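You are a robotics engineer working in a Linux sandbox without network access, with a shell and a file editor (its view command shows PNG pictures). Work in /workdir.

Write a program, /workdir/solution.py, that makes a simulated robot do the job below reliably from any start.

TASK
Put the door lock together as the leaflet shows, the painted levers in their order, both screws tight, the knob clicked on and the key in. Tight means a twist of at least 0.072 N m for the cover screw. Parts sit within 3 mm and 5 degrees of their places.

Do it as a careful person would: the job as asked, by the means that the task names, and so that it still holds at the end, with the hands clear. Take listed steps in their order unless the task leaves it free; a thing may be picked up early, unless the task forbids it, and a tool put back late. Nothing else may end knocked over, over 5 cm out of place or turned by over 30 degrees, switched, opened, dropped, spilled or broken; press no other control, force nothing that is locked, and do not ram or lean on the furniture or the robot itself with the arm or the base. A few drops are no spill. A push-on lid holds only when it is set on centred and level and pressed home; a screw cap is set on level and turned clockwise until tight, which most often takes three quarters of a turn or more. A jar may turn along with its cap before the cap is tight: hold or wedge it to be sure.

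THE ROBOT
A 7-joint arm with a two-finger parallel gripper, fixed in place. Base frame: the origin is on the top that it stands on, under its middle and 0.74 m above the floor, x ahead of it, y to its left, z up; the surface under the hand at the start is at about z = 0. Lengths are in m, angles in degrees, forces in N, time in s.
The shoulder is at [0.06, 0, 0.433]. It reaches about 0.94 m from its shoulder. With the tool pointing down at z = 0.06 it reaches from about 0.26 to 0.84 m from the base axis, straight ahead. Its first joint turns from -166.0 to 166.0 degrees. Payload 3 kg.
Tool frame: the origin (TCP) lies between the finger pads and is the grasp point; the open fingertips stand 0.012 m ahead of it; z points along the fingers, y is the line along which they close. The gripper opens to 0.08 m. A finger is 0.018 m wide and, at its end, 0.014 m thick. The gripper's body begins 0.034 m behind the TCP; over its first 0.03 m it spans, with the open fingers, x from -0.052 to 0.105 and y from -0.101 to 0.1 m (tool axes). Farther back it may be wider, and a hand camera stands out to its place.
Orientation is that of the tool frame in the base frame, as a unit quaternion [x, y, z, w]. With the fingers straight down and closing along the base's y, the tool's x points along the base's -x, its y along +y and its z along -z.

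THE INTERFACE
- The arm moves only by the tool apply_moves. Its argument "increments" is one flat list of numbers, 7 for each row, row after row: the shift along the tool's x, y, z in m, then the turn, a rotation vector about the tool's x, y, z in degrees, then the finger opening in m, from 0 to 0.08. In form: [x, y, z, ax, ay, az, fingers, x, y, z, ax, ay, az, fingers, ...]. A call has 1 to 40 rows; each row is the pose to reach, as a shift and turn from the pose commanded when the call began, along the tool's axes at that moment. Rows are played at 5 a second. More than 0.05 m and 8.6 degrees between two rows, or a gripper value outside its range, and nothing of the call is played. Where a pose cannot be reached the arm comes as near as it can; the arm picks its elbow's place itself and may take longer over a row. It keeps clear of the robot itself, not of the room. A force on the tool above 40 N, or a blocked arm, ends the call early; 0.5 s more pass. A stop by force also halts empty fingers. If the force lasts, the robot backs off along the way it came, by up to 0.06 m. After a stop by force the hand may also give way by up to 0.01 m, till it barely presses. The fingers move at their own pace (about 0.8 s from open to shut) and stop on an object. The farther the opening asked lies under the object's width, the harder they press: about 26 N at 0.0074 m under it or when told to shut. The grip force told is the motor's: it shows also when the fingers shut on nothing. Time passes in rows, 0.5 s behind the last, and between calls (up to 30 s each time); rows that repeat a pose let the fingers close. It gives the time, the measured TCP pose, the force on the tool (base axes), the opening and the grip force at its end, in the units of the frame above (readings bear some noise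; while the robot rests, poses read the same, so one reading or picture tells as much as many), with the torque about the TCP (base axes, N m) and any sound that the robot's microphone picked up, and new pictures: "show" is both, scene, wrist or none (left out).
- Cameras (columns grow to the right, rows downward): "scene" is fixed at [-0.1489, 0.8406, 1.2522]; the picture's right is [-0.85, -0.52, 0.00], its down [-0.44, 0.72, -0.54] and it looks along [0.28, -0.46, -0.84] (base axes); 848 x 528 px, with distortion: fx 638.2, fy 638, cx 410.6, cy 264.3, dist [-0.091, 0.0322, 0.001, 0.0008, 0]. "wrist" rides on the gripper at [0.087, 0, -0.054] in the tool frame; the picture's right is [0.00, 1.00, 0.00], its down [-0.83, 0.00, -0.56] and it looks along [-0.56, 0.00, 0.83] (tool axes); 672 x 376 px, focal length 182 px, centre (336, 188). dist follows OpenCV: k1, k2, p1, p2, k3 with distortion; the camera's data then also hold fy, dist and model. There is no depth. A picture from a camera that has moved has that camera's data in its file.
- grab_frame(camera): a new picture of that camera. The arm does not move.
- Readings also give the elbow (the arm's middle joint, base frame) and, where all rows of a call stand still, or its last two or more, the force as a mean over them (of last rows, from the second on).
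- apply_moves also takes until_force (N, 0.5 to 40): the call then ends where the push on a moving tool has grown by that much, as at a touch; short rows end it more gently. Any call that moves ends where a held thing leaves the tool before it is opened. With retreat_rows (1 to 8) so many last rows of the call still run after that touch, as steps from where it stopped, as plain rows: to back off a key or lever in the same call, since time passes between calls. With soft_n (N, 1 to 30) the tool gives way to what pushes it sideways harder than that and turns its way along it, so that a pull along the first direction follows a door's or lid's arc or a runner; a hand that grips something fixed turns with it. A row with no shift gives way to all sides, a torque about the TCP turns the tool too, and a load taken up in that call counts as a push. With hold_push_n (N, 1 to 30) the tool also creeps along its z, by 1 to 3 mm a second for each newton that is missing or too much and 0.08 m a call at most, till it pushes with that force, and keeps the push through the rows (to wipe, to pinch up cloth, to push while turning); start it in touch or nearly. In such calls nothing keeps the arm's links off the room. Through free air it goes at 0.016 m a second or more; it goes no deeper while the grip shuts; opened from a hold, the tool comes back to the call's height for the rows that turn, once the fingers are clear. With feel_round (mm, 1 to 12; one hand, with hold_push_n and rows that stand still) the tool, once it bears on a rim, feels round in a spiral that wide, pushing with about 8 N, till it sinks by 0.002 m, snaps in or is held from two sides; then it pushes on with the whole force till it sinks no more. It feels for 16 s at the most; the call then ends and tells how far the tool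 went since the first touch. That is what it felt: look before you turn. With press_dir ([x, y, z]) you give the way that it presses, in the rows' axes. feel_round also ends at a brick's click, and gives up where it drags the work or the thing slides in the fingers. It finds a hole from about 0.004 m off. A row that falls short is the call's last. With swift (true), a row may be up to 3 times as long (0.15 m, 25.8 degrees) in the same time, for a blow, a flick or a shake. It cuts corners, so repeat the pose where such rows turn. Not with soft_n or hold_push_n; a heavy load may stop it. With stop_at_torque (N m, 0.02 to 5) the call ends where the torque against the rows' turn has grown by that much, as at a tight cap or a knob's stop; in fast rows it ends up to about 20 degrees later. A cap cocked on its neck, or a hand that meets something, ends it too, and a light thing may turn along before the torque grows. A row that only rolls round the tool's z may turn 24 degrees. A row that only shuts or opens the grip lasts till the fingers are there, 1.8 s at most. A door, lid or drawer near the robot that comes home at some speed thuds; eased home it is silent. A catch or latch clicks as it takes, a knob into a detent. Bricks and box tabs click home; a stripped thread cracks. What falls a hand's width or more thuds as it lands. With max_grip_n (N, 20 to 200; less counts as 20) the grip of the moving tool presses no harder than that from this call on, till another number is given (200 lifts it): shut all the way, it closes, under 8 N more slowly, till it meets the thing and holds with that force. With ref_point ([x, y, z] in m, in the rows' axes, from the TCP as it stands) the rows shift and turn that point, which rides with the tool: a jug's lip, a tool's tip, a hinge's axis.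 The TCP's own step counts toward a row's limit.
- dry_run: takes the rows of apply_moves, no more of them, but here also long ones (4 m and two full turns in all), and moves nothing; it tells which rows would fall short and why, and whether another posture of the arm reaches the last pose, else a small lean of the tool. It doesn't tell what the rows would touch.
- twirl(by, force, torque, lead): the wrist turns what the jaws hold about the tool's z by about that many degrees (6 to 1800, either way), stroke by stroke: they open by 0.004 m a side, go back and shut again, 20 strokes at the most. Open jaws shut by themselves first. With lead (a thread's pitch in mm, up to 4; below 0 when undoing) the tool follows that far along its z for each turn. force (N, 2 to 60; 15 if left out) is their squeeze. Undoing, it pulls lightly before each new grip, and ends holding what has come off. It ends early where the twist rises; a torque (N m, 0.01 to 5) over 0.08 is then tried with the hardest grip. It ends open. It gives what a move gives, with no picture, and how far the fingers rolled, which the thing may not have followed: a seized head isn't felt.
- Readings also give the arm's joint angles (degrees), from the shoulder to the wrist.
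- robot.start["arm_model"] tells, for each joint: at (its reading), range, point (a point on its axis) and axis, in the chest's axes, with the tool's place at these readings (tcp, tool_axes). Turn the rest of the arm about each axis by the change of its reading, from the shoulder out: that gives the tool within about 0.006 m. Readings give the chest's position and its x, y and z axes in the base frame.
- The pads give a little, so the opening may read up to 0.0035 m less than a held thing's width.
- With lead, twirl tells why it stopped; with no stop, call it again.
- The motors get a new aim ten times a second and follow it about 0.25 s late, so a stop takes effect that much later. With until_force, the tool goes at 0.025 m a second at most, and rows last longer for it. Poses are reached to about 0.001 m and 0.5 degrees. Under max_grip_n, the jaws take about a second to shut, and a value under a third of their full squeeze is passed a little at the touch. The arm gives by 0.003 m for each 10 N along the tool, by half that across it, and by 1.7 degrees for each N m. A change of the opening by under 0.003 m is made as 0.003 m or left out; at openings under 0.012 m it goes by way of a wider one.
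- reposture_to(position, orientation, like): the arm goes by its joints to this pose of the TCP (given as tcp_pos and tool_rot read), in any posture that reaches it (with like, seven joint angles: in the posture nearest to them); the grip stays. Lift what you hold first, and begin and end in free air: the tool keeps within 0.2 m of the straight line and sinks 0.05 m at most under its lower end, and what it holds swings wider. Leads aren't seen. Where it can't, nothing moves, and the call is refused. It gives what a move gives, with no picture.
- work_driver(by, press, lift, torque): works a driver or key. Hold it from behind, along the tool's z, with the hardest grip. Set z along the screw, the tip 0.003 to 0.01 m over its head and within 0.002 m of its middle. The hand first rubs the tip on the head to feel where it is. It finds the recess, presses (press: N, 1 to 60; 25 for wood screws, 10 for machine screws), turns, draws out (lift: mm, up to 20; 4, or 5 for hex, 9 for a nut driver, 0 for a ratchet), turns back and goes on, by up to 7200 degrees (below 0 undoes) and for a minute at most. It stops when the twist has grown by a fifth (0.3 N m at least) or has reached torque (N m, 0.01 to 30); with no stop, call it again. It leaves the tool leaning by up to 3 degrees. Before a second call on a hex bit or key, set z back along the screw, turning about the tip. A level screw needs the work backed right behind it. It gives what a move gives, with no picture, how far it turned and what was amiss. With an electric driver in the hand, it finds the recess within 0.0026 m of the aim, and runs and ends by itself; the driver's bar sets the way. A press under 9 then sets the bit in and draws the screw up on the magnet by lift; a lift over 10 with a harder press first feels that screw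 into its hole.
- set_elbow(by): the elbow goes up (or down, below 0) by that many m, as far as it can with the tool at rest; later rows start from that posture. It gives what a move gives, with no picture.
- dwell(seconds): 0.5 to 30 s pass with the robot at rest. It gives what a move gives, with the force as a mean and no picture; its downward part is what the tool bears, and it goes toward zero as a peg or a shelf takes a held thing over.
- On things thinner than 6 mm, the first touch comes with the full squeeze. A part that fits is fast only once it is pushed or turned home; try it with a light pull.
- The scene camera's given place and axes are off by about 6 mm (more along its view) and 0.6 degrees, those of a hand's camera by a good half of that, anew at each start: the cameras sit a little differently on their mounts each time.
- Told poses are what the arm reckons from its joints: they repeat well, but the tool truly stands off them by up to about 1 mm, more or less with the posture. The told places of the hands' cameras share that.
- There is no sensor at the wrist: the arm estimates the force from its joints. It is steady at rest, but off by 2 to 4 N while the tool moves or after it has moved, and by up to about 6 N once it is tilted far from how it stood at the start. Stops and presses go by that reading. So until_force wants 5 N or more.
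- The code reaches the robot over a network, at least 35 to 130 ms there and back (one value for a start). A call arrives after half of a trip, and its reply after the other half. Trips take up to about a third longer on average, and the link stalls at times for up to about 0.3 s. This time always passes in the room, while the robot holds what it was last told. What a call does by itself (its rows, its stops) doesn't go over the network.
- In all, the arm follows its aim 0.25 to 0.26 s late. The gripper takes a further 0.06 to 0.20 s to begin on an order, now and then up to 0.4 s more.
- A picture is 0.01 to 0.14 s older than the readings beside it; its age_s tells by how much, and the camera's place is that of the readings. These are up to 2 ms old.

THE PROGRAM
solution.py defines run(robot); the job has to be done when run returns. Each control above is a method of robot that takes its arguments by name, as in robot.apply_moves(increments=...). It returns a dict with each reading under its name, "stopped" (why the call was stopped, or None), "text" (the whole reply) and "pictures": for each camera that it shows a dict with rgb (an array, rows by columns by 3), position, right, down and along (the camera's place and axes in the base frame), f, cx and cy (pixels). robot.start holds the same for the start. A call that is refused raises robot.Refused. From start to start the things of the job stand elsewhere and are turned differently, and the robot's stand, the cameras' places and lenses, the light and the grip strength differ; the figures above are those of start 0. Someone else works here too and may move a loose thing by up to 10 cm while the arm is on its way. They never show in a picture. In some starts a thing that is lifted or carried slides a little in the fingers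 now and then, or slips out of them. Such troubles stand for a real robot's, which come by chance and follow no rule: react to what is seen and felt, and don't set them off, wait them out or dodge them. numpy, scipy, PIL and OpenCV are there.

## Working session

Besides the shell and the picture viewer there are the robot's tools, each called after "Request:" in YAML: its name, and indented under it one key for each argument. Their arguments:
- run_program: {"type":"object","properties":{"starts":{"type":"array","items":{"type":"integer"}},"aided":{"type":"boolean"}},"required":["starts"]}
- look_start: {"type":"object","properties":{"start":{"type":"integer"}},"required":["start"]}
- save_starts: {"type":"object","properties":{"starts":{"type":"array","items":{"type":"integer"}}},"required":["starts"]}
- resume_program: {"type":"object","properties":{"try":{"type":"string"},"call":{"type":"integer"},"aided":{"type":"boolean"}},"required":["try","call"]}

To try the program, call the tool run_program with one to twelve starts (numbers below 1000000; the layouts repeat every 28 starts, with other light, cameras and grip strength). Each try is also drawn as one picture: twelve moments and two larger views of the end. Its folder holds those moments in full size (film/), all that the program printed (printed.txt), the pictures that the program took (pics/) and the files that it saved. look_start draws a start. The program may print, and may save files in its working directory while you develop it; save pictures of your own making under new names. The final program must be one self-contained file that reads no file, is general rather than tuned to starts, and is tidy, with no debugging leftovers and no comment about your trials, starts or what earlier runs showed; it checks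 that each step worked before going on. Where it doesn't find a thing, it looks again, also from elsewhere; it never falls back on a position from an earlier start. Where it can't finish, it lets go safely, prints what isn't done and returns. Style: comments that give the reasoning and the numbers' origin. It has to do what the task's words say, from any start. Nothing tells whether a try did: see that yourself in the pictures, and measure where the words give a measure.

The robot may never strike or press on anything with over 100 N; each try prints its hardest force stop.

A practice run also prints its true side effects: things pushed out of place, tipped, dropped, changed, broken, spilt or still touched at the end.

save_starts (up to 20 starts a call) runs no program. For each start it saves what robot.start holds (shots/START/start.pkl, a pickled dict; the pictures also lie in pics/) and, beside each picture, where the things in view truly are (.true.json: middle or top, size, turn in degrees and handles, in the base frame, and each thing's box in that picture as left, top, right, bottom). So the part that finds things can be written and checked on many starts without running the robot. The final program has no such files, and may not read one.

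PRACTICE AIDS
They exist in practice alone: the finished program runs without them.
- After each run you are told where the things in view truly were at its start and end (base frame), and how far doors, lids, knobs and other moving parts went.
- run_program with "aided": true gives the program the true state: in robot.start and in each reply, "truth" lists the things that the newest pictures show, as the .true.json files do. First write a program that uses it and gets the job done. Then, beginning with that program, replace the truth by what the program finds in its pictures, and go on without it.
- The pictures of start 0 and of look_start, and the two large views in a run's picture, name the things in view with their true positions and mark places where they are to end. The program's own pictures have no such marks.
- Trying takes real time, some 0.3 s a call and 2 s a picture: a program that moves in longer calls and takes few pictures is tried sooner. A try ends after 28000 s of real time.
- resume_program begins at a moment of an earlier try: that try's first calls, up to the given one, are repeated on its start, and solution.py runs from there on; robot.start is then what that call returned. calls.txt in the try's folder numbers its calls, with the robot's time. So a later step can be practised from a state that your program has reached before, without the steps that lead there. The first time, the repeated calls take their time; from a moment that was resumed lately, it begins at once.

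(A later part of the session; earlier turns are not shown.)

```bash
cd /workdir; cat src/c_shapes.py src/e_view.py src/f_arm.py
```

```text
# ----------------------------------------------------------------------------
# Shapes. A solid is a list of faces, a face a list of loops (its rim, then its
# holes) that run anticlockwise as seen from outside. Solids are given in mm.
# ----------------------------------------------------------------------------

def circle(radius, x=0, y=0, sides=20):
    a = np.arange(sides) * 2 * np.pi / sides
    return np.c_[x + radius * np.cos(a), y + radius * np.sin(a)]


def rectangle(x0, x1, y0, y1):
    return np.array([[x0, y0], [x1, y0], [x1, y1], [x0, y1]], float)


def level(outline, z):
    return np.c_[outline, np.full(len(outline), float(z))]


def band(lower, upper):
    """The faces between two loops."""
    return [[quad] for quad in np.stack([lower, np.roll(lower, -1, 0), np.roll(upper, -1, 0), upper], 1)]


def prism(outline, z0, z1, holes=()):
    loops = [np.array(outline, float)] + [np.array(hole, float)[::-1] for hole in holes]
    faces = [[level(loop, z1) for loop in loops], [level(loop[::-1], z0) for loop in loops]]
    return faces + [face for loop in loops for face in band(level(loop, z0), level(loop, z1))]


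def box(x0, x1, y0, y1, z0, z1):
    return prism(rectangle(x0, x1, y0, y1), z0, z1)


def loft(loops):
    return [[loops[0][::-1]], [loops[-1]]] + [face for a, b in zip(loops, loops[1:]) for face in band(a, b)]


def lathe(profile, x=0, y=0, sides=20):
    """A round solid from (radius, z) pairs, bottom first."""
    return loft([level(circle(radius, x, y, sides), z) for radius, z in profile])


def mark(outline, z):
    """Something flat on an upper face: paint, or the mouth of a blind hole."""
    return [[level(outline, z)]]


def moved(solid, R=np.eye(3), shift=(0, 0, 0)):
    return [[loop @ R.T + shift for loop in face] for face in solid]


class Shape:
    """Solids prepared for matching with pictures: points along their edges, and what hides them."""

    def __init__(self, solids, spacing=1.5):
        triangles, normals, edges, self.boxes = [], [], {}, []
        for number, solid in enumerate(solids):
            for face in solid:
                normal = unit(np.cross(face[0], np.roll(face[0], -1, 0)).sum(0))
                for loop in face:
                    if len(solid) > 1:
                        triangles += [loop[[0, i, i + 1]] for i in range(1, len(loop) - 1)]
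                        normals += [normal] * (len(loop) - 2)
                    corners = list(map(tuple, loop))
                    for a, b in zip(corners, corners[1:] + corners[:1]):
                        edges.setdefault((number, frozenset((a, b))), [a, b, normal, normal])[3] = normal
            corners = np.concatenate([face[0] for face in solid])
            if len(solid) > 1:
                low, high = corners.min(0), corners.max(0)
                round_ = length((corners - (low + high) / 2)[:, :2]).max() < 0.51 * (high - low)[:2].min()
                self.boxes.append((low, high, round_))
        self.triangles, self.normals = np.array(triangles) * MM, np.array(normals)
        self.corners = np.unique(self.triangles.reshape(-1, 3), axis=0)
        self.low, self.high = self.corners.min(0), self.corners.max(0)
        self.middle = (self.low + self.high) / 2
        self.radius = length(self.corners - self.middle).max()

        self.edges = np.array(list(edges.values()))
        a, b, left, right = self.edges.transpose(1, 0, 2)
        count = np.maximum(np.round(length(b - a) / spacing), 1).astype(int)
        edge = np.repeat(np.arange(len(a)), count)
        share = np.concatenate([(np.arange(n) + 0.5) / n for n in count])
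        points = (a[edge] + share[:, None] * (b - a)[edge]) * MM
        left, right = left[edge], right[edge]
        sharp = ((left * right).sum(1) < np.cos(np.radians(33))) | (left == right).all(1)
        # Where two solids meet flush, or one lies in the other, no edge shows.
        over_left, over_right, over_both = (self.holds(points + 0.2 * MM * d)
                                            for d in (left - right, right - left, left + right))
        keep = ~(over_left & over_right) & ((over_left | over_right) == over_both) | (left == right).all(1)
        keep = np.where(sharp, keep, ~over_both)
        self.edge, self.share = edge[keep], share[keep]
        self.points, self.left, self.right, self.sharp = points[keep], left[keep], right[keep], sharp[keep]
        self.steps = ((b - a) / count[:, None])[self.edge] * MM

    def crossings(self, eye, points, side=1, short=0.0):
        """How often the sight line to each point enters the solids (side -1: leaves them)."""
        height = ((eye - self.triangles[:, 0]) * self.normals).sum(1)
        facing = side * height > 0
        a, b, c = (self.triangles[facing] - eye).transpose(1, 0, 2)
        rays = points - eye
        signs = [rays @ np.cross(p, q).T < 0 for p, q in ((a, b), (b, c), (c, a))]
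        passed = side * (rays @ self.normals[facing].T + height[facing]) < -short
        through = passed & (signs[0] == signs[1]) & (signs[0] == signs[2])
        # The triangles of a hole run the other way round and cancel those of its face.
        return side * (2 * (through & signs[0]).sum(1) - through.sum(1))

    def holds(self, points):
        far = np.array([0.31, 0.47, 0.83])
        return self.crossings(far, points) > self.crossings(far, points, -1)

    def hides(self, eye, points):
        return self.crossings(eye, points, short=0.15 * MM) > 0

    def visible(self, eye):
        """Indices of the edge points that show from an eye (in the shape's frame)."""
        rays = eye - self.points
        left, right = (rays * self.left).sum(1) > 0, (rays * self.right).sum(1) > 0
        shown = np.flatnonzero(np.where(self.sharp, left | right, left != right))
        return shown[~self.hides(eye, self.points[shown])]

    def blocks(self, T):
        return [block(T, *bounds) for bounds in self.boxes]


SIDES = np.r_[np.eye(3), -np.eye(3)]


class Thing(Shape):
    """A shape with what the search needs: its colour, points that have it, and the ways it can lie.

    A fixture has a stance. A round thing spins about one axis; twins are the turns that leave a thing alike.
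    """

    def __init__(self, colour, solids, coloured=None, stance=None, spacing=1.5, spins=None, twins=(np.eye(3),), coils=()):
        super().__init__(solids, spacing)
        rng = np.random.default_rng(0)
        inner = rng.uniform(self.low, self.high, (1500, 3))
        self.inner = inner[self.holds(inner)]
        self.colour, self.centre, self.loose, self.spins = colour, self.inner.mean(0), stance is None, spins
        self.twins = pose(self.middle, np.array(twins)) @ pose(-self.middle)
        self.rests = self.stable_rests(rng) if self.loose else np.array([stance])
        self.tops = np.array([self.top(side, rng) if coloured is None else rng.uniform(*coloured, (48, 3)) * MM
                              for side in SIDES])

        # Edge points for the search, those first that show from most sides.
        looks = Shape([*solids, *coils], spacing) if coils else self
        shown = np.where(looks.sharp, 1, 0.3) * (0.3 if self.loose else 1e-6)
        for eye in rot(2, np.arange(10, 360, 45)) @ np.array([0.15, 0, 0.25]) + self.middle:
            shown[looks.visible(eye)] += 1
        order = np.argsort(rng.exponential(size=len(shown)) / (shown * length(looks.steps)))
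        self.samples = [a[order] for a in (looks.points, unit(looks.steps), looks.left, looks.right, looks.sharp)]

    def top(self, side, rng):
        """Points on the faces that look up when that side is up."""
        a, b, c = self.triangles.transpose(1, 0, 2)
        area = length(np.cross(b - a, c - a)) * (self.normals @ side > 0.6)
        chosen = rng.choice(len(area), 200, p=area / area.sum())
        points = np.einsum('ni,nij->nj', rng.dirichlet([1, 1, 1], 200), self.triangles[chosen])
        good = self.holds(points - 0.3 * MM * self.normals[chosen]) & ~self.hides(side + 0.01, points)
        return np.resize(points[good], (48, 3))

    def swatches(self, T, count):
        """Points to read the colour at. Upright faces of metal mirror the bench, so they lie on top."""
        return self.tops[(T[..., 2, :3] @ SIDES.T).argmax(-1), :count]

    def stable_rests(self, rng):
        """Upright for one half; for the other, on faces of the hull that the centre of mass lies over."""
        hull = ConvexHull(self.corners)
        normals, offsets = hull.equations[:, :3], hull.equations[:, 3]
        feet = self.centre - normals * (normals @ self.centre + offsets)[:, None]
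        a, b, c = self.corners[hull.simplices].transpose(1, 0, 2)
        chance = length(np.cross(b - a, c - a)) * ((feet @ normals.T + offsets).max(1) < 0.01 * MM)
        return np.array([np.eye(3)] * 24 + [Rotation.align_vectors(-Z, normal)[0].as_matrix()
                                            for normal in rng.choice(normals, 24, p=chance / chance.sum())])

    def upright_twin(self, T):
        """Of the poses that look the same, the most upright one; a round thing gets its y axis level."""
        twins = T @ (self.twins if self.spins is None else pose(R=rot(self.spins, np.arange(360))))
        return twins[(tilt_of(twins).round(1) + np.abs(twins[:, 2, 1]) * (self.spins is not None)).argmin()]

    def levelled(self, T):
        """The pose without a tilt that is too small for the pictures to tell."""
        if tilt_of(T) > min(np.degrees(1.3 * MM / self.radius), 6):
            return T
        return pose(spot(T, self.middle), rot(2, yaw_of(T))) @ pose(-self.middle)

    def foot(self, T):
        """Height of the lowest corner."""
        return (T[..., 2, :3] @ self.corners.T).min(-1) + T[..., 2, 3]
# ----------------------------------------------------------------------------
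# Pictures, and fitting shapes to their edges
# ----------------------------------------------------------------------------

def camera_pose(picture):
    axes = np.array([picture['right'], picture['down'], picture['along']]).T
    return pose(picture['position'], Rotation.from_matrix(axes).as_matrix())


def sample(image, pixels):
    """Image values between the pixels, at (rows x columns x 2) places."""
    return cv2.remap(image, pixels.astype(np.float32), None, cv2.INTER_LINEAR,
                     borderMode=cv2.BORDER_REPLICATE).astype(np.float32)


def finger_poses(tool, opening):
    return [tool @ at(yaw=yaw) @ pose(Y * opening / 2) for yaw in (0, 180)]


# The hand camera in the tool frame, as the pictures' data tell it.
TOLD_MOUNT = camera_pose({'position': (0.08667, 0, -0.053), 'right': Y, 'down': (-0.827, 0, -0.5622),
                          'along': (-0.5622, 0, 0.827)})
PAD = Shape([loft([level(rectangle(-8.8, 8.8, 1.1, 8.6), -5.8), level(rectangle(-8.8, 8.8, 1.1, 9.6), 9.2)])], 1)
FINGER_HULLS = [grid([-9, 9], [0, 14.5], [-6, 12]) * MM,
                np.r_[grid([-9, 9], [5, 14.5], [-6]), grid([-10.5, 10.5], [5, 27], [-26, -36])] * MM]


class View:
    def __init__(self, tool, mount, picture, opening):
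        self.tool, self.rgb, self.opening = tool, picture['rgb'], opening
        self.f, self.centre = picture['f'], np.array([picture['cx'], picture['cy']]) - 0.5
        self.smooth = cv2.GaussianBlur(self.rgb, (0, 0), 0.5)
        self.remount(mount)

    def remount(self, mount):
        """Place the camera, and mask the fingers and the hand's body, which begins at row 324."""
        self.T, clear = self.tool @ mount, np.zeros(self.rgb.shape[:2], np.uint8)
        clear[1:324, 1:-1] = 1
        for finger in finger_poses(self.tool, self.opening):
            for hull in FINGER_HULLS:
                cv2.fillConvexPoly(clear, cv2.convexHull(self.project(carry(finger, hull)).round().astype(np.int32)), 0)
        self.clear = cv2.erode(clear, None, iterations=2) > 0

    @property
    def eye(self):
        return self.T[:3, 3]

    def project(self, points):
        local = (points - self.eye) @ self.T[:3, :3]
        return local[..., :2] * (self.f / np.maximum(local[..., 2:], 1e-3)) + self.centre

    def shows(self, pixels):
        rows, columns = self.clear.shape
        u, v = np.moveaxis(np.clip(pixels + 0.5, 0, [columns - 1, rows - 1]).astype(int), -1, 0)
        return self.clear[v, u]

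    def edge_points(self, shape, T, others=()):
        """Which of a shape's edge points this picture shows, past other things (shape, pose)."""
        shown = shape.visible(spot(inv(T), self.eye))
        shown = shown[self.shows(self.project(carry(T, shape.points[shown])))]
        for other, place in others:
            points = carry(T, shape.points[shown])
            behind = shadowed(self.eye, points, [block(place, other.low / MM, other.high / MM)])
            if behind.any():
                behind[behind] = other.hides(spot(inv(place), self.eye), carry(inv(place), points[behind]))
                shown = shown[~behind]
        return shown

    def nearest_edges(self, pixels, normals, reach):
        """For each pixel, the way along its normal to the likeliest edge, and how plain that is (0 to 1)."""
        offsets = np.arange(-reach - 1.5, reach + 1.6, 0.5)
        line = pixels[:, None] + offsets[:, None] * normals[:, None]
        along = normals[:, None, ::-1] * [1, -1]
        colours = sum(sample(self.smooth, line + k * along) for k in (-1, 0, 1)) / 3
        slope = length(colours[:, 2:] - colours[:, :-2])
        contrast = slope / (length(colours[:, 1:-1]) + 60)
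        peak = (slope[:, 1:-1] >= slope[:, :-2]) & (slope[:, 1:-1] > slope[:, 2:])
        plain = peak * np.clip((contrast[:, 1:-1] - 0.012) / 0.05, 0, None)
        best = (np.sqrt(plain) * np.exp(-(offsets[2:-2] / reach) ** 2)).argmax(1)
        n = np.arange(len(pixels))
        before, top, after = slope[n, best], slope[n, best + 1], slope[n, best + 2]
        fine = 0.25 * (after - before) / np.maximum(2 * top - before - after, 1e-3)
        return offsets[best + 2] + np.clip(fine, -0.25, 0.25), np.minimum(plain[n, best], 1)


class Match:
    """A shape's edge points paired with the edges of one picture."""

    def __init__(self, view, shape, T, shown, reach):
        self.points = carry(T, shape.points[shown])
        pixels = view.project(self.points)
        steps = view.project(self.points + shape.steps[shown] @ T[:3, :3].T) - pixels
        normals = unit(steps)[:, ::-1] * [1, -1]
        self.errors, plain = view.nearest_edges(pixels, normals, reach)
        self.extent = np.minimum(length(steps), 3) / 2
        self.weights = self.extent * plain / (1 + (self.errors / (0.35 * reach)) ** 2) ** 2
        self.support = self.extent * plain * np.exp(-self.errors ** 2)
        self.slopes = np.stack([((view.project(self.points + 0.01 * MM * axis) - pixels) * normals).sum(1) * 100
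                                for axis in np.eye(3)], 1)

    def jacobian(self, frame):
        """Pixels per mm and degree of a motion along and about the frame's axes."""
        arms = (self.points - frame[:3, 3]) / MM
        return np.c_[self.slopes @ frame[:3, :3], np.radians(np.cross(arms, self.slopes) @ frame[:3, :3])]


def fit(shape, T, views, spread, frame=None, others=(), reach=4.0):
    """Lay a shape's edges on those of the pictures; gives the pose and the share of edges found.

    The spread (mm and degrees, along and about the frame's axes) tells how far off the first pose may be.
    """
    frame = pose(spot(T, shape.middle)) if frame is None else frame
    start, motion, stiffness, found = inv(frame) @ T, np.zeros(6), 2 / np.square(spread), 0.0
    for step, span in enumerate(np.geomspace(reach, 1.2, 9)):
        if step % 4 == 0:
            shown = [view.edge_points(shape, T, others) for view in views]
        matches = [Match(view, shape, T, points, span) for view, points in zip(views, shown) if len(points) > 3]
        H, g = np.diag(stiffness), -stiffness * motion
        for match in matches:
            J = match.jacobian(frame)
            H, g = H + J.T * match.weights @ J, g + J.T * match.weights @ match.errors
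        motion += np.linalg.solve(H, g)
        T = frame @ nudge(motion) @ start
        found = sum(match.support.sum() for match in matches) / (sum(match.extent.sum() for match in matches) + 3)
    return T, found


def mount_from_pads(views):
    """The camera's mount, shifted so that the dark finger pads lie on their pictures (to about 1 mm)."""
    shifts, total = grid(*[np.arange(-10, 11)] * 3) * MM, 0
    for view in views:
        light = np.log(view.smooth.sum(-1, dtype=np.float32) + 30)
        for T in finger_poses(view.tool, view.opening):
            rim = PAD.points[PAD.visible(spot(inv(T), view.eye))][::3] - PAD.middle
            inner, outer = (sample(light, view.project(carry(T, PAD.middle + scale * rim)
                                                       - (shifts @ view.tool[:3, :3].T)[:, None]))
                            for scale in (0.87, 1.13))
            total += np.clip(outer - inner, -0.4, 0.4).sum(1)
    return pose(shifts[total.argmax()]) @ TOLD_MOUNT


def calibrate(views, mount, case):
    """Fit the camera's mount and the case's pose together to pictures from many sides.

    The case fixes how the camera is turned, the finger pads where it sits. Each picture
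    may also be shifted by a few tenths of a mm, as the arm's reckoning varies with its posture.
    """
    stiffness = 1 / np.r_[2, 2, 2, 0.5, 0.5, 0.5, 5, 5, 1, 0.1, 0.1, 2, np.full(3 * len(views), 0.35)] ** 2
    total, shape = np.zeros(len(stiffness)), THINGS['case']
    for reach in np.geomspace(5, 1.2, 12):
        H, g = np.diag(stiffness), -stiffness * total
        for view, own in zip(views, np.arange(12, len(total)).reshape(-1, 3)):
            view.remount(mount)
            T = pose(total[own] * MM) @ case
            match = Match(view, shape, T, view.edge_points(shape, T), reach)
            terms = [(match, np.c_[-match.jacobian(view.T), match.jacobian(T), match.slopes], np.r_[:12, own])]
            for T in finger_poses(view.tool, view.opening):
                shown = PAD.visible(spot(inv(T), view.eye))
                match = Match(view, PAD, T, shown[PAD.points[shown, 1] > 1.5 * MM], min(reach, 3))
                terms.append((match, -match.jacobian(view.T), np.r_[:6]))
            for match, J, columns in terms:
                H[np.ix_(columns, columns)] += J.T * match.weights @ J
                g[columns] += J.T * match.weights @ match.errors
        step = np.linalg.solve(H, g)
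        total, mount, case = total + step, mount @ nudge(step[:6]), case @ nudge(step[6:12])
    return mount, case
# ----------------------------------------------------------------------------
# Moving the arm
# ----------------------------------------------------------------------------

class Setback(Exception):
    """A step did not work out; the text says how."""


class NoWay(Setback):
    """The arm cannot get somewhere; nothing was touched."""


class NotFound(Setback):
    """A thing is nowhere to be seen."""


class Arm:
    def __init__(self, robot):
        self.robot, self.rng, self.mount = robot, np.random.default_rng(0), TOLD_MOUNT
        self.note(robot.start)
        self.aim, self.opening = self.T, min(self.width, 0.08)
        self.load, self.refused = np.zeros((0, 4)), []

    def note(self, reply):
        self.reply, self.stopped = reply, reply.get('stopped')
        self.q, self.force = np.array(reply['joint angles']), np.array(reply['ft_force'])
        self.T = pose(reply['tcp_pos'], Rotation.from_quat(reply['tool_rot']).as_matrix())
        self.width = reply['gripper_width']

    def heard(self):
        return ' '.join(line for line in self.reply['text'].splitlines() if 'heard' in line)

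    def outline(self):
        """The hand and what it carries, as spheres."""
        return np.concatenate([hand_spheres(max(self.width, self.opening)), self.load])

    def play(self, poses, opening=None, **options):
        """One row for each pose. Rows count from the pose last commanded, so that is kept track of."""
        self.opening = self.opening if opening is None else float(np.clip(opening, 0, 0.08))
        steps = inv(self.aim) @ np.array(poses)
        rows = np.c_[steps[:, :3, 3], turn_of(steps), np.full(len(steps), self.opening)]
        self.note(self.robot.apply_moves(increments=rows.ravel().tolist(), **options))
        yielded = self.stopped or 'hold_push_n' in options or 'soft_n' in options
        self.aim = self.T if yielded else poses[-1]

    def line(self, goal, step=0.03, still=0, **options):
        way = inv(self.aim) @ goal
        count = int(max(length(way[:3, 3]) / step, length(turn_of(way)) / 7)) + 1
        poses = list(between(self.aim, goal, np.arange(1, count + 1) / count)) + [goal] * still
        for start in range(0, len(poses), 40):
            self.play(poses[start:start + 40], **options)
            if self.stopped:
                break

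    def move(self, goal, step=0.03, **options):
        """A straight move on which nothing should be met."""
        self.line(goal, step, **options)
        if self.stopped or length((self.T - goal)[:3, 3]) > 6 * MM:
            self.aim = self.T
            raise Setback(f'the hand did not arrive ({self.stopped})')

    def feel(self, goal, force=6, step=1.5 * MM):
        """A slow move that ends at a touch; tells whether there was one."""
        self.line(goal, step, until_force=force)
        return bool(self.stopped)

    def press(self, poses, force, **options):
        """Rows during which the tool keeps pushing straight down."""
        self.play(poses, hold_push_n=force, press_dir=(-self.aim[2, :3]).tolist(), **options)

    def set_fingers(self, opening, **options):
        self.play([self.aim] * 3, opening, **options)

    def can_follow(self, poses):
        """Whether the controller, which keeps its own distance from the robot's body, would go that way."""
        steps = inv(self.aim) @ np.array(poses)
        rows = np.c_[steps[:, :3, 3], turn_of(steps), np.full(len(steps), self.opening)]
        return 'row' not in str(self.robot.dry_run(increments=rows.ravel().tolist()).get('would fall short'))

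    def strain(self, q):
        """What speaks against postures: a leaning elbow, a joint near its end, a folded arm, an earlier refusal."""
        refused = sum(np.abs(q - other)[..., :6].max(-1) < 20 for other in self.refused)
        folded = np.maximum(q[..., 3] - 155, 0) * (1 + np.maximum(np.abs(q[..., 4]) - 40, 0) / 10)
        return np.abs(q[..., 2]) + 10 * np.maximum(25 - slack(q), 0) + 3 * folded + 300 * refused

    def posture_for(self, path, blocks):
        """The best posture at the end of a path from which the arm can follow it back, and its strain; or None."""
        q = postures(path[0])
        q = q[slack(q) > 2]
        if not len(q):
            return None
        q = q[np.argsort(self.strain(q) + 0.3 * np.abs(q - self.q).sum(1))[:24]]
        q = np.concatenate([[q], *([follow(q, path[1:])] if len(path) > 1 else [])])
        room = clearance(q, PALM_SPHERES[:0], blocks).min(0)
        strain = self.strain(q).max(0) + 5 * np.maximum(30 - room / MM, 0)
        good = (room > 6 * MM) & (slack(q).min(0) > 2) & (clearance(q, PALM_SPHERES, []).min(0) > 2 * MM)
        best = np.where(good, strain + 0.3 * np.abs(q[-1] - self.q).sum(1), np.inf).argmin()
        return (q[-1, best], strain[best]) if good[best] else None

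    def travel(self, goal, blocks):
        """Go to a posture by the joints, 25 mm clear of everything."""
        route = plan_route(self.q, goal, self.outline(), blocks, 25 * MM, self.rng)
        if route is None:
            self.refused.append(goal)
            raise NoWay('there is no free way for the arm')
        for a, b in zip(route, route[1:]):
            count = int(np.abs((b - a) * [1, 1, 1, 1, 1, 1, 0.3]).max() / 60) + 1
            for q in np.linspace(a, b, count + 1)[1:]:
                if not self.reposture(q):
                    self.refused.append(goal)
                    raise NoWay('the arm refused a move')

    def reposture(self, q, halvings=2):
        """One leg of a route. If the controller refuses it, it is halved; a short rest is done as a straight move."""
        T = tool_pose(q)
        try:
            self.note(self.robot.reposture_to(position=T[:3, 3].tolist(), like=q.tolist(),
                                              orientation=Rotation.from_matrix(T[:3, :3]).as_quat().tolist()))
        except self.robot.Refused:
            if np.abs(q - self.q)[:6].max() > 16:
                return halvings and self.reposture((self.q + q) / 2, halvings - 1) and self.reposture(q, halvings - 1)
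            if not self.can_follow([T]):
                return False
            self.line(T)
        self.aim = self.T if self.stopped else T
        if self.stopped:
            raise Setback(f'the arm was stopped on its way ({self.stopped})')
        return True

    def look(self):
        self.play([self.aim], show='wrist')
        picture = self.reply['pictures']['wrist']
        # Counting the next rows from the measured pose takes out what the arm lags behind its aim.
        self.aim = self.T = camera_pose(picture) @ inv(TOLD_MOUNT)
        return View(self.T, self.mount, picture, self.width)
```

```bash
cd /workdir; cat src/h_bench.py src/j_plans.py
```

```text
# ----------------------------------------------------------------------------
# What is known of the bench, and looking it over
# ----------------------------------------------------------------------------

FIXTURES = ['case', 'leaflet', 'drivers', 'rack', 'pin block']
PARTS = [name for name, thing in THINGS.items() if thing.loose]
SCREWS = ['first screw', 'second screw']

# Merits (see Search.judge): a thing in plain view, one that may be a look-alike, one that is half covered.
SURE, FAIR, POOR = 0.9, 0.76, 0.6


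def spread_over(area, spacing=0.025):
    """Points all over an area, at the height of a lying part."""
    points = carry(area.T, grid(*(np.arange(-h, h + MM, spacing) for h in area.half[:2]), [0]))
    return points[gap(points[:, None], 0, [area]) < MM] * [1, 1, 0] + 18 * MM * Z


class Bench:
    def __init__(self, arm):
        self.arm, self.rng, self.poses = arm, arm.rng, {'stand': np.eye(4)}
        self.unknown_height, self.evidence, self.merits, self.guesses, self.fitted = 265, [], {}, {}, []

    def others(self, *left_out):
        return [(THINGS[name], T) for name, T in self.poses.items() if name not in left_out]

    def frame(self):
        """The bench's own axes, from the foot of the leaflet: x along the bench, y toward the wall."""
        return pose(self.poses['leaflet'][:3, 3], rot(2, yaw_of(self.poses['case'])))

    def blocks(self, *left_out):
        """The bench, the wall, the leaflet with its easel, and the other known things as obstacles."""
        room = [slab(0)]
        if 'leaflet' in self.poses:
            room += [block(self.frame(), (-3000, 220, 0), (3000, 600, 2000)),
                     block(self.poses['leaflet'], (-213, 0, -100), (213, 310, 2)),
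                     block(self.poses['leaflet'] @ pose(R=LEAFLET_LEAN.T), (-213, 0, 0), (213, 300, 20))]
        if 'drivers' in self.poses:
            # The electric driver's direction bar sticks out 20 mm at its side.
            room.append(block(self.poses['drivers'], (30, -42, 70), (56, 42, 120)))
        return room + [b for thing, T in self.others('stand', 'leaflet', *left_out) for b in thing.blocks(T)]

    def air_blocks(self):
        """Obstacles for the ways between tasks: these also pass over anything that has been overlooked or moved."""
        return self.blocks() + [slab(self.unknown_height)]

    def vantages(self, points, distance, blocks):
        """Free tool poses that look at some of the points, and how well each shows each point (0 to 1)."""
        rng, count = self.rng, 1500
        R = rot(2, rng.uniform(0, 360, count)) @ FINGERS_DOWN @ rot(1, rng.choice([0, 0, 0, 15, 30], count))
        rays = np.c_[rng.normal(0, 0.4, count), rng.uniform(-0.85, 0.2, count), np.ones(count)]
        rays = carry(self.arm.mount, rays * distance * rng.triangular(0.7, 0.8, 1.7, (count, 1)))
        tools, hand = pose(rng.choice(points, count) - np.einsum('nij,nj->ni', R, rays), R), self.arm.outline()
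        tools = tools[gap(carry(tools, hand[:, :3]), hand[:, 3], blocks + STAND) > 28 * MM]
        cameras = tools @ self.arm.mount
        x, y, z = np.moveaxis(carry(inv(cameras), points), -1, 0)
        rays = unit(cameras[:, None, :3, 3] - points).astype(np.float32)
        # The picture spans 1.85 by 1.03 focal lengths each way, and the fingers begin 0.29 below its middle.
        framed = (np.abs(x) < 1.6 * z) & (y > -0.93 * z) & (y < 0.27 * z) & (rays[..., 2] > 0.55)
        slanting = np.clip(2.7 - 2 * rays[..., 2], 0, 1)
        return tools, rays, framed * slanting * (distance / np.maximum(z, distance)) ** 3

    def look_over(self, points, distance, times, left_out=(), apart=30):
        """Pictures that show each point from about that distance and from so many sides, so many degrees apart."""
        arm, screens = self.arm, self.blocks(*left_out) + STAND
        blocks = self.air_blocks()
        tools, rays, worth = self.vantages(points, distance, blocks)
        wanted, checked, views, enough = np.full(len(points), float(times)), np.zeros(len(tools), bool), [], 0.3
        for _ in range(min(2 * len(tools), 900)):
            way = inv(arm.T) @ tools
            gain = worth @ np.sqrt(wanted / times)
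            best = (gain / (1 + length(way[:, :3, 3]) + length(turn_of(way)) / 300) * (gain > enough)).argmax()
            if gain[best] <= enough:
                break
            if not checked[best]:
                checked[best], framed = True, np.flatnonzero(worth[best])
                worth[best, framed] *= ~shadowed(spot(tools[best], arm.mount[:3, 3]), points[framed], screens)
                continue
            seen, posture = worth[best].copy(), arm.posture_for([tools[best]], blocks)
            worth[best] = 0
            if posture is None:
                continue
            try:
                arm.travel(posture[0], blocks)
            except NoWay:
                continue
            views.append(arm.look())
            enough, wanted = max(enough, 0.06 * gain[best]), np.maximum(wanted - (seen > 0.5 * seen.max()), 0)
            worth *= 1 - (seen > 0.5 * seen.max()) * np.clip(1 - length(rays - rays[best]) / np.radians(apart), 0, 1)
        return views

    def ring_of_views(self):
        """Pictures from high above, all round the robot; the fingers stand differently in each, for calibrating."""
        arm, views = self.arm, []
        arm.line(at(z=max(0, 340 - arm.aim[2, 3] / MM)) @ arm.aim)
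        for i, azimuth in enumerate(np.arange(-75, 76, 25) * (-1 if arm.aim[1, 3] > 0 else 1)):
            radius, pitch = ((470, 10), (380, 20))[i % 2]
            T = at(yaw=azimuth) @ at(radius, 0, 340) @ pose(R=FINGERS_DOWN @ rot(1, pitch))
            arm.travel(arm.posture_for([T], [])[0], [slab(self.unknown_height)])
            arm.play([arm.aim] * 5, (20 + 10 * i) * MM)
            views.append(arm.look())
        return views

    def weigh(self, views):
        """From now on, go by these pictures."""
        self.evidence = [Evidence(view, self.wood) for view in views]
        for name, T in self.poses.items():
            self.note(name, T)

    def note(self, name, T):
        self.poses[name] = self.guesses[name] = T
        for picture in self.evidence:
            picture.explain(name, T, self.others(name))

    def forget(self, name):
        self.poses.pop(name, None)
        for picture in self.evidence:
            picture.forget(name)

    def seek(self, name, least, area=None, sites=0):
        """Weigh the last guess at a thing's pose against what a search turns up; keep the best if it has that merit."""
        self.forget(name)
        search, thing = Search(self, name), THINGS[name]
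        areas = [] if area is None else search.sites(area, sites) if sites else [area]
        guesses = [T for part in areas for T in search.run(part)[:2 if sites else 4]]
        results = [search.judge(T) for T in guesses + [self.guesses.get(name)] if T is not None]
        if not results:
            return False
        if guesses and name in PARTS:
            T = max(results, key=first)[1]
            results += [search.judge(T @ pose(thing.middle, rot(axis, 180)) @ pose(-thing.middle)) for axis in range(3)]
        self.merits[name], T = max(results, key=first)
        T = thing.levelled(thing.upright_twin(T))
        # The pictures tell the height of the smallest parts to 1.5 mm only; the bench under them tells it better.
        settled = thing.radius < 19 * MM and abs(thing.foot(T)) < 2.2 * MM and not self.over_cover(T)
        self.guesses[name] = raised(T, -thing.foot(T) / MM * settled)
        if self.merits[name] > least:
            self.note(name, self.guesses[name])
        return name in self.poses

    def find_fixtures(self):
        """Other jobs stand farther along the bench, so all is sought round the case once that is found."""
        for least in (SURE, FAIR, FAIR, POOR):
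            for name in FIXTURES:
                area = around(self.middle('case'), 550) if 'case' in self.poses else around(SHOULDER, 950)
                if name not in self.poses:
                    self.seek(name, least, area)
        return all(name in self.poses for name in FIXTURES)

    def find_parts(self, area):
        """Large parts and clear cases first: each takes its edges out of the search for the rest."""
        for names in ([name for name in PARTS if name not in SCREWS], SCREWS):
            for least, sites in ((SURE, 0), (FAIR, 5), (POOR, 3)):
                for name in names:
                    if name in ('key', 'spindle') and name not in self.poses:
                        self.seek(name, FAIR, around(self.middle('pin block'), 100))
                    if name not in self.poses:
                        self.seek(name, least, area, sites)

    def review(self, names):
        """Check known things against the pictures, where two of them show the thing well."""
        for name in names:
            thing, T = THINGS[name], self.poses[name]
            if (Search(self, name).view_weights(carry(T, thing.swatches(T, 12))) > 0).mean(1).sum() > 1.5:
                self.seek(name, FAIR) or self.seek(name, 0.45, self.surroundings(name, 25))

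    def survey(self, area):
        self.weigh(self.look_over(spread_over(area), 0.24, 3))
        self.review([name for name in FIXTURES[1:] + self.loose() if gap(self.middle(name)[None], 0, [area]) < 0])
        self.find_parts(area)

    def inspect(self, name):
        """Look closely at the place where a part is thought to be, and at its neighbours. Tells whether it is there."""
        thing, T = THINGS[name], self.guesses[name]
        near = [other for other in self.loose() if other != name
                and length(self.middle(other) - self.middle(name)) < thing.radius + THINGS[other].radius + 0.02]
        points = carry(T, thing.swatches(T, 8)) + 2 * MM * Z
        self.weigh(self.look_over(points, 0.15 + 0.4 * thing.radius, 3, PARTS + ['pin block'], 55))
        wider = self.surroundings(name, 50)
        self.seek(name, POOR, self.surroundings(name, 25))
        trace('inspect', name, len(self.evidence), self.merits[name], self.guesses[name])
        self.review(near)
        for other in PARTS:
            if other not in self.poses:
                self.seek(other, FAIR, wider)
        return name in self.poses

    def locate(self, name):
        """Find a part as it lies now: where it was last seen, else round that place, else on the whole bench."""
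        areas = [self.workplace(300), self.workplace(450)]
        if name in self.guesses:
            areas.insert(0, self.surroundings(name, 130))
            if self.inspect(name):
                return
        for area in areas:
            self.survey(area)
            if name in self.guesses and self.inspect(name):
                return
        raise NotFound(f'the {name} was not found')

    def over_cover(self, T):
        return 'cover' in self.poses and gap(T[None, :3, 3], 0, THINGS['cover'].blocks(self.poses['cover'])) < 4 * MM

    def loose(self):
        return [name for name in PARTS if name in self.poses and name not in self.fitted]

    def surroundings(self, name, margin):
        return around(self.middle(name), THINGS[name].radius / MM + margin)

    def middle(self, name):
        return spot(self.guesses[name], THINGS[name].middle)

    def workplace(self, margin):
        """The stretch of the bench that the fixtures stand on, and so many mm more to either side."""
        along = [spot(inv(self.frame()), self.poses[name][:3, 3])[0] / MM for name in FIXTURES if name in self.poses]
        return block(self.frame(), (min(along) - margin, -560, -100), (max(along) + margin, 100, 400))
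# ----------------------------------------------------------------------------
# Planning how to take a part up and set it down
# ----------------------------------------------------------------------------

# path: the tool's poses from the part out to free air. posture: the arm's at the path's far end.
Taking = namedtuple('Taking', 'cost path posture width opening in_the_way')
Place = namedtuple('Place', 'cost T drop in_lock')
Setting = namedtuple('Setting', 'cost place drop posture')


def hand_room(tools, opening, blocks, half_width=9):
    """The least distance from the fingers, or 2 mm short of that from the hand's body, to the blocks."""
    skin = finger_skin(round(opening, 4), half_width)
    return np.minimum(gap(carry(tools, skin[:, :3]), skin[:, 3], blocks, 3 * MM),
                      gap(carry(tools, PALM_SPHERES[:, :3]), PALM_SPHERES[:, 3], blocks, 5 * MM) - 2 * MM)


def leaning(R, pitch, depth):
    """The tool pitched about its y, and set so that the fingertips' lower corners are a depth past the origin."""
    inset = depth / (np.cos(np.radians(pitch)) + abs(np.sin(np.radians(pitch))))
    return pose(R=R @ rot(1, pitch)) @ pose([np.sign(pitch) * (9 * MM - inset), 0, inset - FINGERTIP])


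def grasps(name, T):
    """(cost, tool pose, width) for each pinch, either way round and at several pitches."""
    step = STEPS[name]
    downs = [-T[:3, 2]] * int(tilt_of(T) < 50) + [-Z] * int(tilt_of(T) > 8)
    for pinch, side, down in product(step.pinches, (1, -1), downs):
        y = side * T[:3, :3] @ pinch.across
        if abs(y[2]) < 0.6:
            x = unit(np.cross(y, down))
            for pitch in (0, 15, -15, -25, 30, 38, 45, 60):
                tool = pose(spot(T, pinch.point)) @ leaning(np.c_[x, y, np.cross(x, y)], pitch, pinch.depth)
                # A thin part is held by the corners of the pads alone if the hand leans.
                lean = (180 - tilt_of(inv(T) @ tool)) * (1.5 if name in LEVERS + ['cover'] else 0.4)
                yield pinch.cost + lean - 4 * tool[:3, 0] @ T[:3, :3] @ step.facing, tool, pinch.width


def cheapest(plans, count):
    """The best of the first few plans, which come roughly in order of cost."""
    return min(islice(filter(None, plans), count), key=first, default=None)


class Planner:
    """Plans for one part, among the other things as they lie now."""

    def __init__(self, bench, name):
        self.bench, self.arm, self.name, self.thing = bench, bench.arm, name, THINGS[name]
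        self.T, self.blocks = bench.guesses[name], bench.blocks(name) + STAND
        self.outline = self.thing.samples[0][:150]
        movable = [other for other in bench.loose() if other not in (name, 'key', 'spindle')]
        self.neighbours = {other: THINGS[other].blocks(bench.poses[other]) for other in movable}
        self.fixed = bench.blocks(name, *movable) + STAND

        # Is something tall near enough to be in the way of the hand's body, and which way leads away from it?
        self.middle, ways = bench.middle(name), rot(2, np.arange(0, 360, 10)) @ X
        self.tall, over = [b for b in self.fixed if b.bounds[5] > 0.09], self.middle * [1, 1, 0] + 0.085 * Z
        self.cramped = gap(over[None], 0, self.tall, 1) < 0.14 or length((over - SHOULDER)[:2]) > 0.73
        self.out = ways[sum(gap((over + far * ways)[:, None], 0, self.tall, 1) for far in (0.03, 0.06, 0.1)).argmax()]

    def next_move(self, failures, clearing):
        """The plan that gets the part farthest: into the lock, else to a free place, else dragged into the open.

        Gives the plan and the places that it is meant for.
        """
        aims = [self.free_places(clearing or self.cramped)]
        aims = aims if clearing else [self.seats()] + aims
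        best, best_cost = (None, None), np.inf
        for shifting, (detour, places) in product((False, True), enumerate(aims)):
            plan = best_cost > 45 * detour + 30 * shifting + 10 and self.taking(places, failures, shifting)
            if plan and plan.cost + 45 * detour < best_cost:
                best, best_cost = (plan, places), plan.cost + 45 * detour
        plan = best_cost > 60 and self.cramped and self.dragging(failures)
        return (plan, None) if plan and plan.cost + (50 if self.thing.radius > 0.04 else 120) < best_cost else best

    def lying_on(self):
        """The parts that lifting this one would lift too."""
        found, heights = [], np.array([2, 3.5, 5, 7, 9, 12, 15, 20])
        for other, blocks in self.neighbours.items():
            thing, T = THINGS[other], self.bench.poses[other]
            rising = gap(carry(raised(self.T, heights), self.thing.inner[:200]), 0, blocks, MM)
            sinking = gap(carry(raised(T, -heights), thing.inner[:200]), 0, self.thing.blocks(self.T), MM)
            if min(rising.min(), sinking.min()) < -0.9 * MM:
                found.append(other)
        return sorted(found, key=lambda other: -self.bench.middle(other)[2])

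    def seats(self):
        step = STEPS[self.name]
        return [Place(0, T, step.drop, True) for T in self.bench.poses['case'] @ step.seat @ step.aside @ self.thing.twins]

    def free_places(self, any_way_up):
        """Places on the bare bench within easy reach.

        A part that lies on its side may be let go leaning by 18 degrees; it falls the rest of the way.
        """
        bench, thing = self.bench, self.thing
        points = spread_over(bench.workplace(180), 0.02)
        room = gap(points[:, None], 0, self.blocks[1:], 0.2) - thing.radius
        depth, reach = carry(inv(bench.frame()), points)[:, 1], length((points - SHOULDER)[:, :2])
        cost = (20 * length(points - self.middle) + 300 * np.maximum(0.08 - room, 0)
                + 200 * np.maximum(np.abs(reach - 0.52) - 0.13, 0) + 500 * np.maximum(-0.46 - depth, 0))
        cost[(room < 0.02) | (depth < thing.radius - 0.54) | (np.abs(reach - 0.52) > 0.23)] = np.inf
        stances = [(0, UPRIGHT)]
        if tilt_of(self.T) > 50:
            stances.append((10, turn(18 * unit(np.cross(self.T[2, :3], Z)))))
            stances += [(40, self.T[:3, :3])] if any_way_up else []
        places = []
        for _ in range(3):
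            best = cost.argmin()
            for (extra, R), yaw in product(stances, range(0, 360, 45) if np.isfinite(cost[best]) else []):
                T = pose(points[best], rot(2, yaw) @ R) @ pose(-thing.middle)
                places.append(Place(0.3 * cost[best] + extra, raised(T, -thing.foot(T) / MM), 6, False))
            cost[length(points - points[best]) < 0.1] = np.inf
        return places

    def setting(self, grip, width, places):
        """How to bring the part to one of the places; grip is the tool's pose in the part's frame."""

        def plan(place):
            tool, drops = place.T @ grip, np.arange(0, place.drop + 0.1, 0.5)
            top = max(88 - self.thing.foot(place.T) / MM, STEPS[self.name].hover + 25)
            if hand_room(raised(tool, np.linspace(place.drop, top, 6)), width + 2 * MM, self.blocks).min() < -0.2 * MM:
                return None
            drop = drops[(hand_room(raised(tool, drops), width + 2 * MM, self.blocks) >= -0.2 * MM).argmax()]
            posture = self.arm.posture_for(raised(tool, np.linspace(drop, top, 3)), self.blocks)
            return posture and Setting(place.cost + 1.5 * drop + 0.04 * posture[1], place, drop, posture[0])

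        turning = length(turn_of(inv(self.arm.T) @ [place.T for place in places] @ grip)) if places else []
        options = [(place.cost + angle / 100, place.T @ grip, place) for place, angle in zip(places, turning)]
        return cheapest((plan(place) for _, _, place in self.ranked(options, [], self.blocks)), 8)

    def clear_path(self, path, opening, blocks):
        """Whether the hand gets through with the part. What the part touches now is its support."""
        tools = along(path, 12 * MM)
        if hand_room(tools, opening, blocks, 10).min() < 0:
            return False
        points = carry(tools @ inv(path[0]) @ self.T, self.outline)
        apart = [b for b in nearby(blocks, points.reshape(-1, 3), 0) if gap(points[0], 0, [b]) > 0]
        return gap(points + 2 * MM * Z, 0, apart).min() > -MM and gap(points, 0, STAND[:1]).min() > 4 * MM

    def to_free_air(self, tool):
        return raised(tool, max(112 - tool[2, 3] / MM, 15))

    def taking(self, places, failures, shifting):
        """A grasp that also suits one of the places. With shifting, other parts may be in its way."""
        blocks, out = nearby(self.fixed if shifting else self.blocks, self.middle[None], 0.4), self.out
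        tight = blocks + self.thing.blocks(self.T)

        def plan(cost, tool, width):
            if hand_room(tool, width + 1.5 * MM, tight, 9.7) < 0:
                return None
            spare = next((s for s in (14, 9, 5) if hand_room(tool, width + (s + 1.5) * MM, tight, 9.7) >= 0), None)
            if spare is None:
                return None
            opening, up = width + spare * MM, unit(Z - tool[:3, 1] * tool[2, 1])
            for detour, way in enumerate((40 * up, -70 * tool[:3, 2], 70 * out + 12 * Z, 150 * out + 20 * Z)):
                path = [tool, pose(way * MM) @ tool, self.to_free_air(pose(way * MM) @ tool)]
                if abs(way @ tool[:3, 1]) > 3:
                    # The fingers have to be off the part before the hand goes sideways.
                    path = [tool, *(pose(14 * MM * up) @ np.array(path))]
                if self.clear_path(path, opening, blocks):
                    posture = self.arm.posture_for(along(path, 0.04), self.fixed)
                    setting = posture and self.setting(inv(self.T) @ tool, width, places)
                    if not setting:
                        return None
                    others = [other for other, own in self.neighbours.items() if shifting and not (
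                        self.clear_path(path, opening + 1.5 * MM, own) and hand_room(tool, width, own) > 0)]
                    cost += (14 - spare) ** 2 / 6 + 5 * detour + 0.04 * posture[1] + setting.cost + 30 * len(others)
                    return Taking(cost, path, posture[0], width, opening, others)
            return None

        return cheapest((plan(*grasp) for grasp in self.ranked(grasps(self.name, self.T), failures, tight)), 6)

    def ranked(self, options, failures, blocks):
        """The options (cost, tool pose, ...) that leave room for the hand's body; those like earlier failures last."""
        options = list(options)
        tools = np.array([option[1] for option in options]).reshape(-1, 4, 4)
        room = gap(carry(tools, PALM_SPHERES[:, :3]), PALM_SPHERES[:, 3], blocks, 5 * MM)
        extra = 15 - gap(carry(tools, PALM_SPHERES[:, :3]), PALM_SPHERES[:, 3], STAND, 15 * MM) / MM
        for failure in failures:
            way = inv(failure) @ tools
            extra += 40 * (length(way[:, :3, 3]) < 15 * MM) * np.maximum(1 - length(turn_of(way)) / 40, 0)
        return sorted(((option[0] + more, *option[1:]) for option, more, free in zip(options, extra, room > 2 * MM)
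                       if free), key=first)

    def slides(self):
        """(cost, shift, parts in the way) of the level shifts after which the part is easiest to grasp."""
        shifts = np.array([rot(2, angle) @ X * far * MM for angle in range(0, 360, 10) for far in range(0, 261, 20)])
        tools = pose(shifts)[:, None] @ [tool for _, tool, _ in sorted(grasps(self.name, self.T), key=first)[:2]]
        # Here the plate counts as a wall, so that it also matters how far the hand would reach into it.
        walls = self.tall + [block(STAND[0].T, *np.outer([-1, 1], STAND[0].half / MM + 500 * Z))]
        room = gap(carry(tools, PALM_SPHERES[:, :3]), PALM_SPHERES[:, 3], walls, 15 * MM).max(1)
        reach = length((tools[:, 0, :3, 3] - SHOULDER)[:, :2])
        costs = (15 * MM - room + np.maximum(reach - 0.73, 0) + np.maximum(0.24 - reach, 0) + 0.1 * length(shifts)) / MM
        points = carry(raised(self.T, 2), self.outline)
        costs[carry(inv(self.bench.frame()) @ pose(shifts), points)[..., 1].min(1) < -0.56] = np.inf

        def met(blocks, margin):
            now = gap(points, 0, blocks)
            hit = gap(points + shifts[:, None], 0, blocks) < min(margin, now - 0.5 * MM)
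            return np.maximum.accumulate(hit.reshape(36, -1), 1).ravel()

        costs[met(self.fixed[1:], 6 * MM) | (costs > costs[0] - 8)] = np.inf
        hits = {other: met(blocks, 22 * MM if self.name in LEVERS else 4 * MM) for other, blocks in self.neighbours.items()}
        costs = 0.5 * costs + 12 * sum(hits.values())
        return [(costs[i], shifts[i], [other for other in hits if hits[other][i]])
                for i in np.argsort(costs)[:25] if np.isfinite(costs[i])]

    def dragging(self, failures):
        """A way to press the shut fingertips on a part that the hand cannot get round, and draw it into the open."""
        thing, fixed, slides = self.thing, nearby(self.fixed, self.middle[None], 0.5), self.slides()
        points = carry(self.T, thing.top(SIDES[(SIDES @ self.T[2, :3]).argmax()], self.bench.rng))

        def plan(cost, tool):
            if hand_room(raised(tool, 1), 0, self.blocks + thing.blocks(self.T)) < 0:
                return None
            # The hand comes in along its fingers, and leaves the same way.
            back = -(20 + 60 * abs(tool[2, 0])) * MM * tool[:3, 2]
            for extra, shift, others in slides:
                path = [pose(way) @ tool for way in (shift + back, shift, np.zeros(3), back)]
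                path = [self.to_free_air(path[0]), *path, self.to_free_air(path[-1])]
                posture = (hand_room(along(path, 12 * MM), 0, fixed).min() >= 0
                           and self.arm.posture_for(along(path, 0.04), self.fixed))
                if posture:
                    # Pulled from ahead of its centre, the part follows straight; from elsewhere it swings round.
                    lever = (spot(tool, FINGERTIP * Z) - spot(self.T, thing.centre)) * [1, 1, 0]
                    swing = (length(lever) - lever @ unit(shift)) / MM
                    return Taking(cost + extra + 0.2 * swing + 0.04 * posture[1], path, posture[0], 0, 0, others)
            return None

        options = ((0.15 * length(point - spot(self.T, thing.centre)) / MM + 0.15 * abs(pitch),
                    pose(point) @ leaning(rot(2, yaw) @ FINGERS_DOWN, pitch, 0))
                   for point in points for yaw in range(0, 360, 20) for pitch in (0, -20, 30, 42))
        return cheapest((plan(*option) for option in self.ranked(options, failures, fixed)[:600]
                         if len(postures(option[1]))), 12)
```

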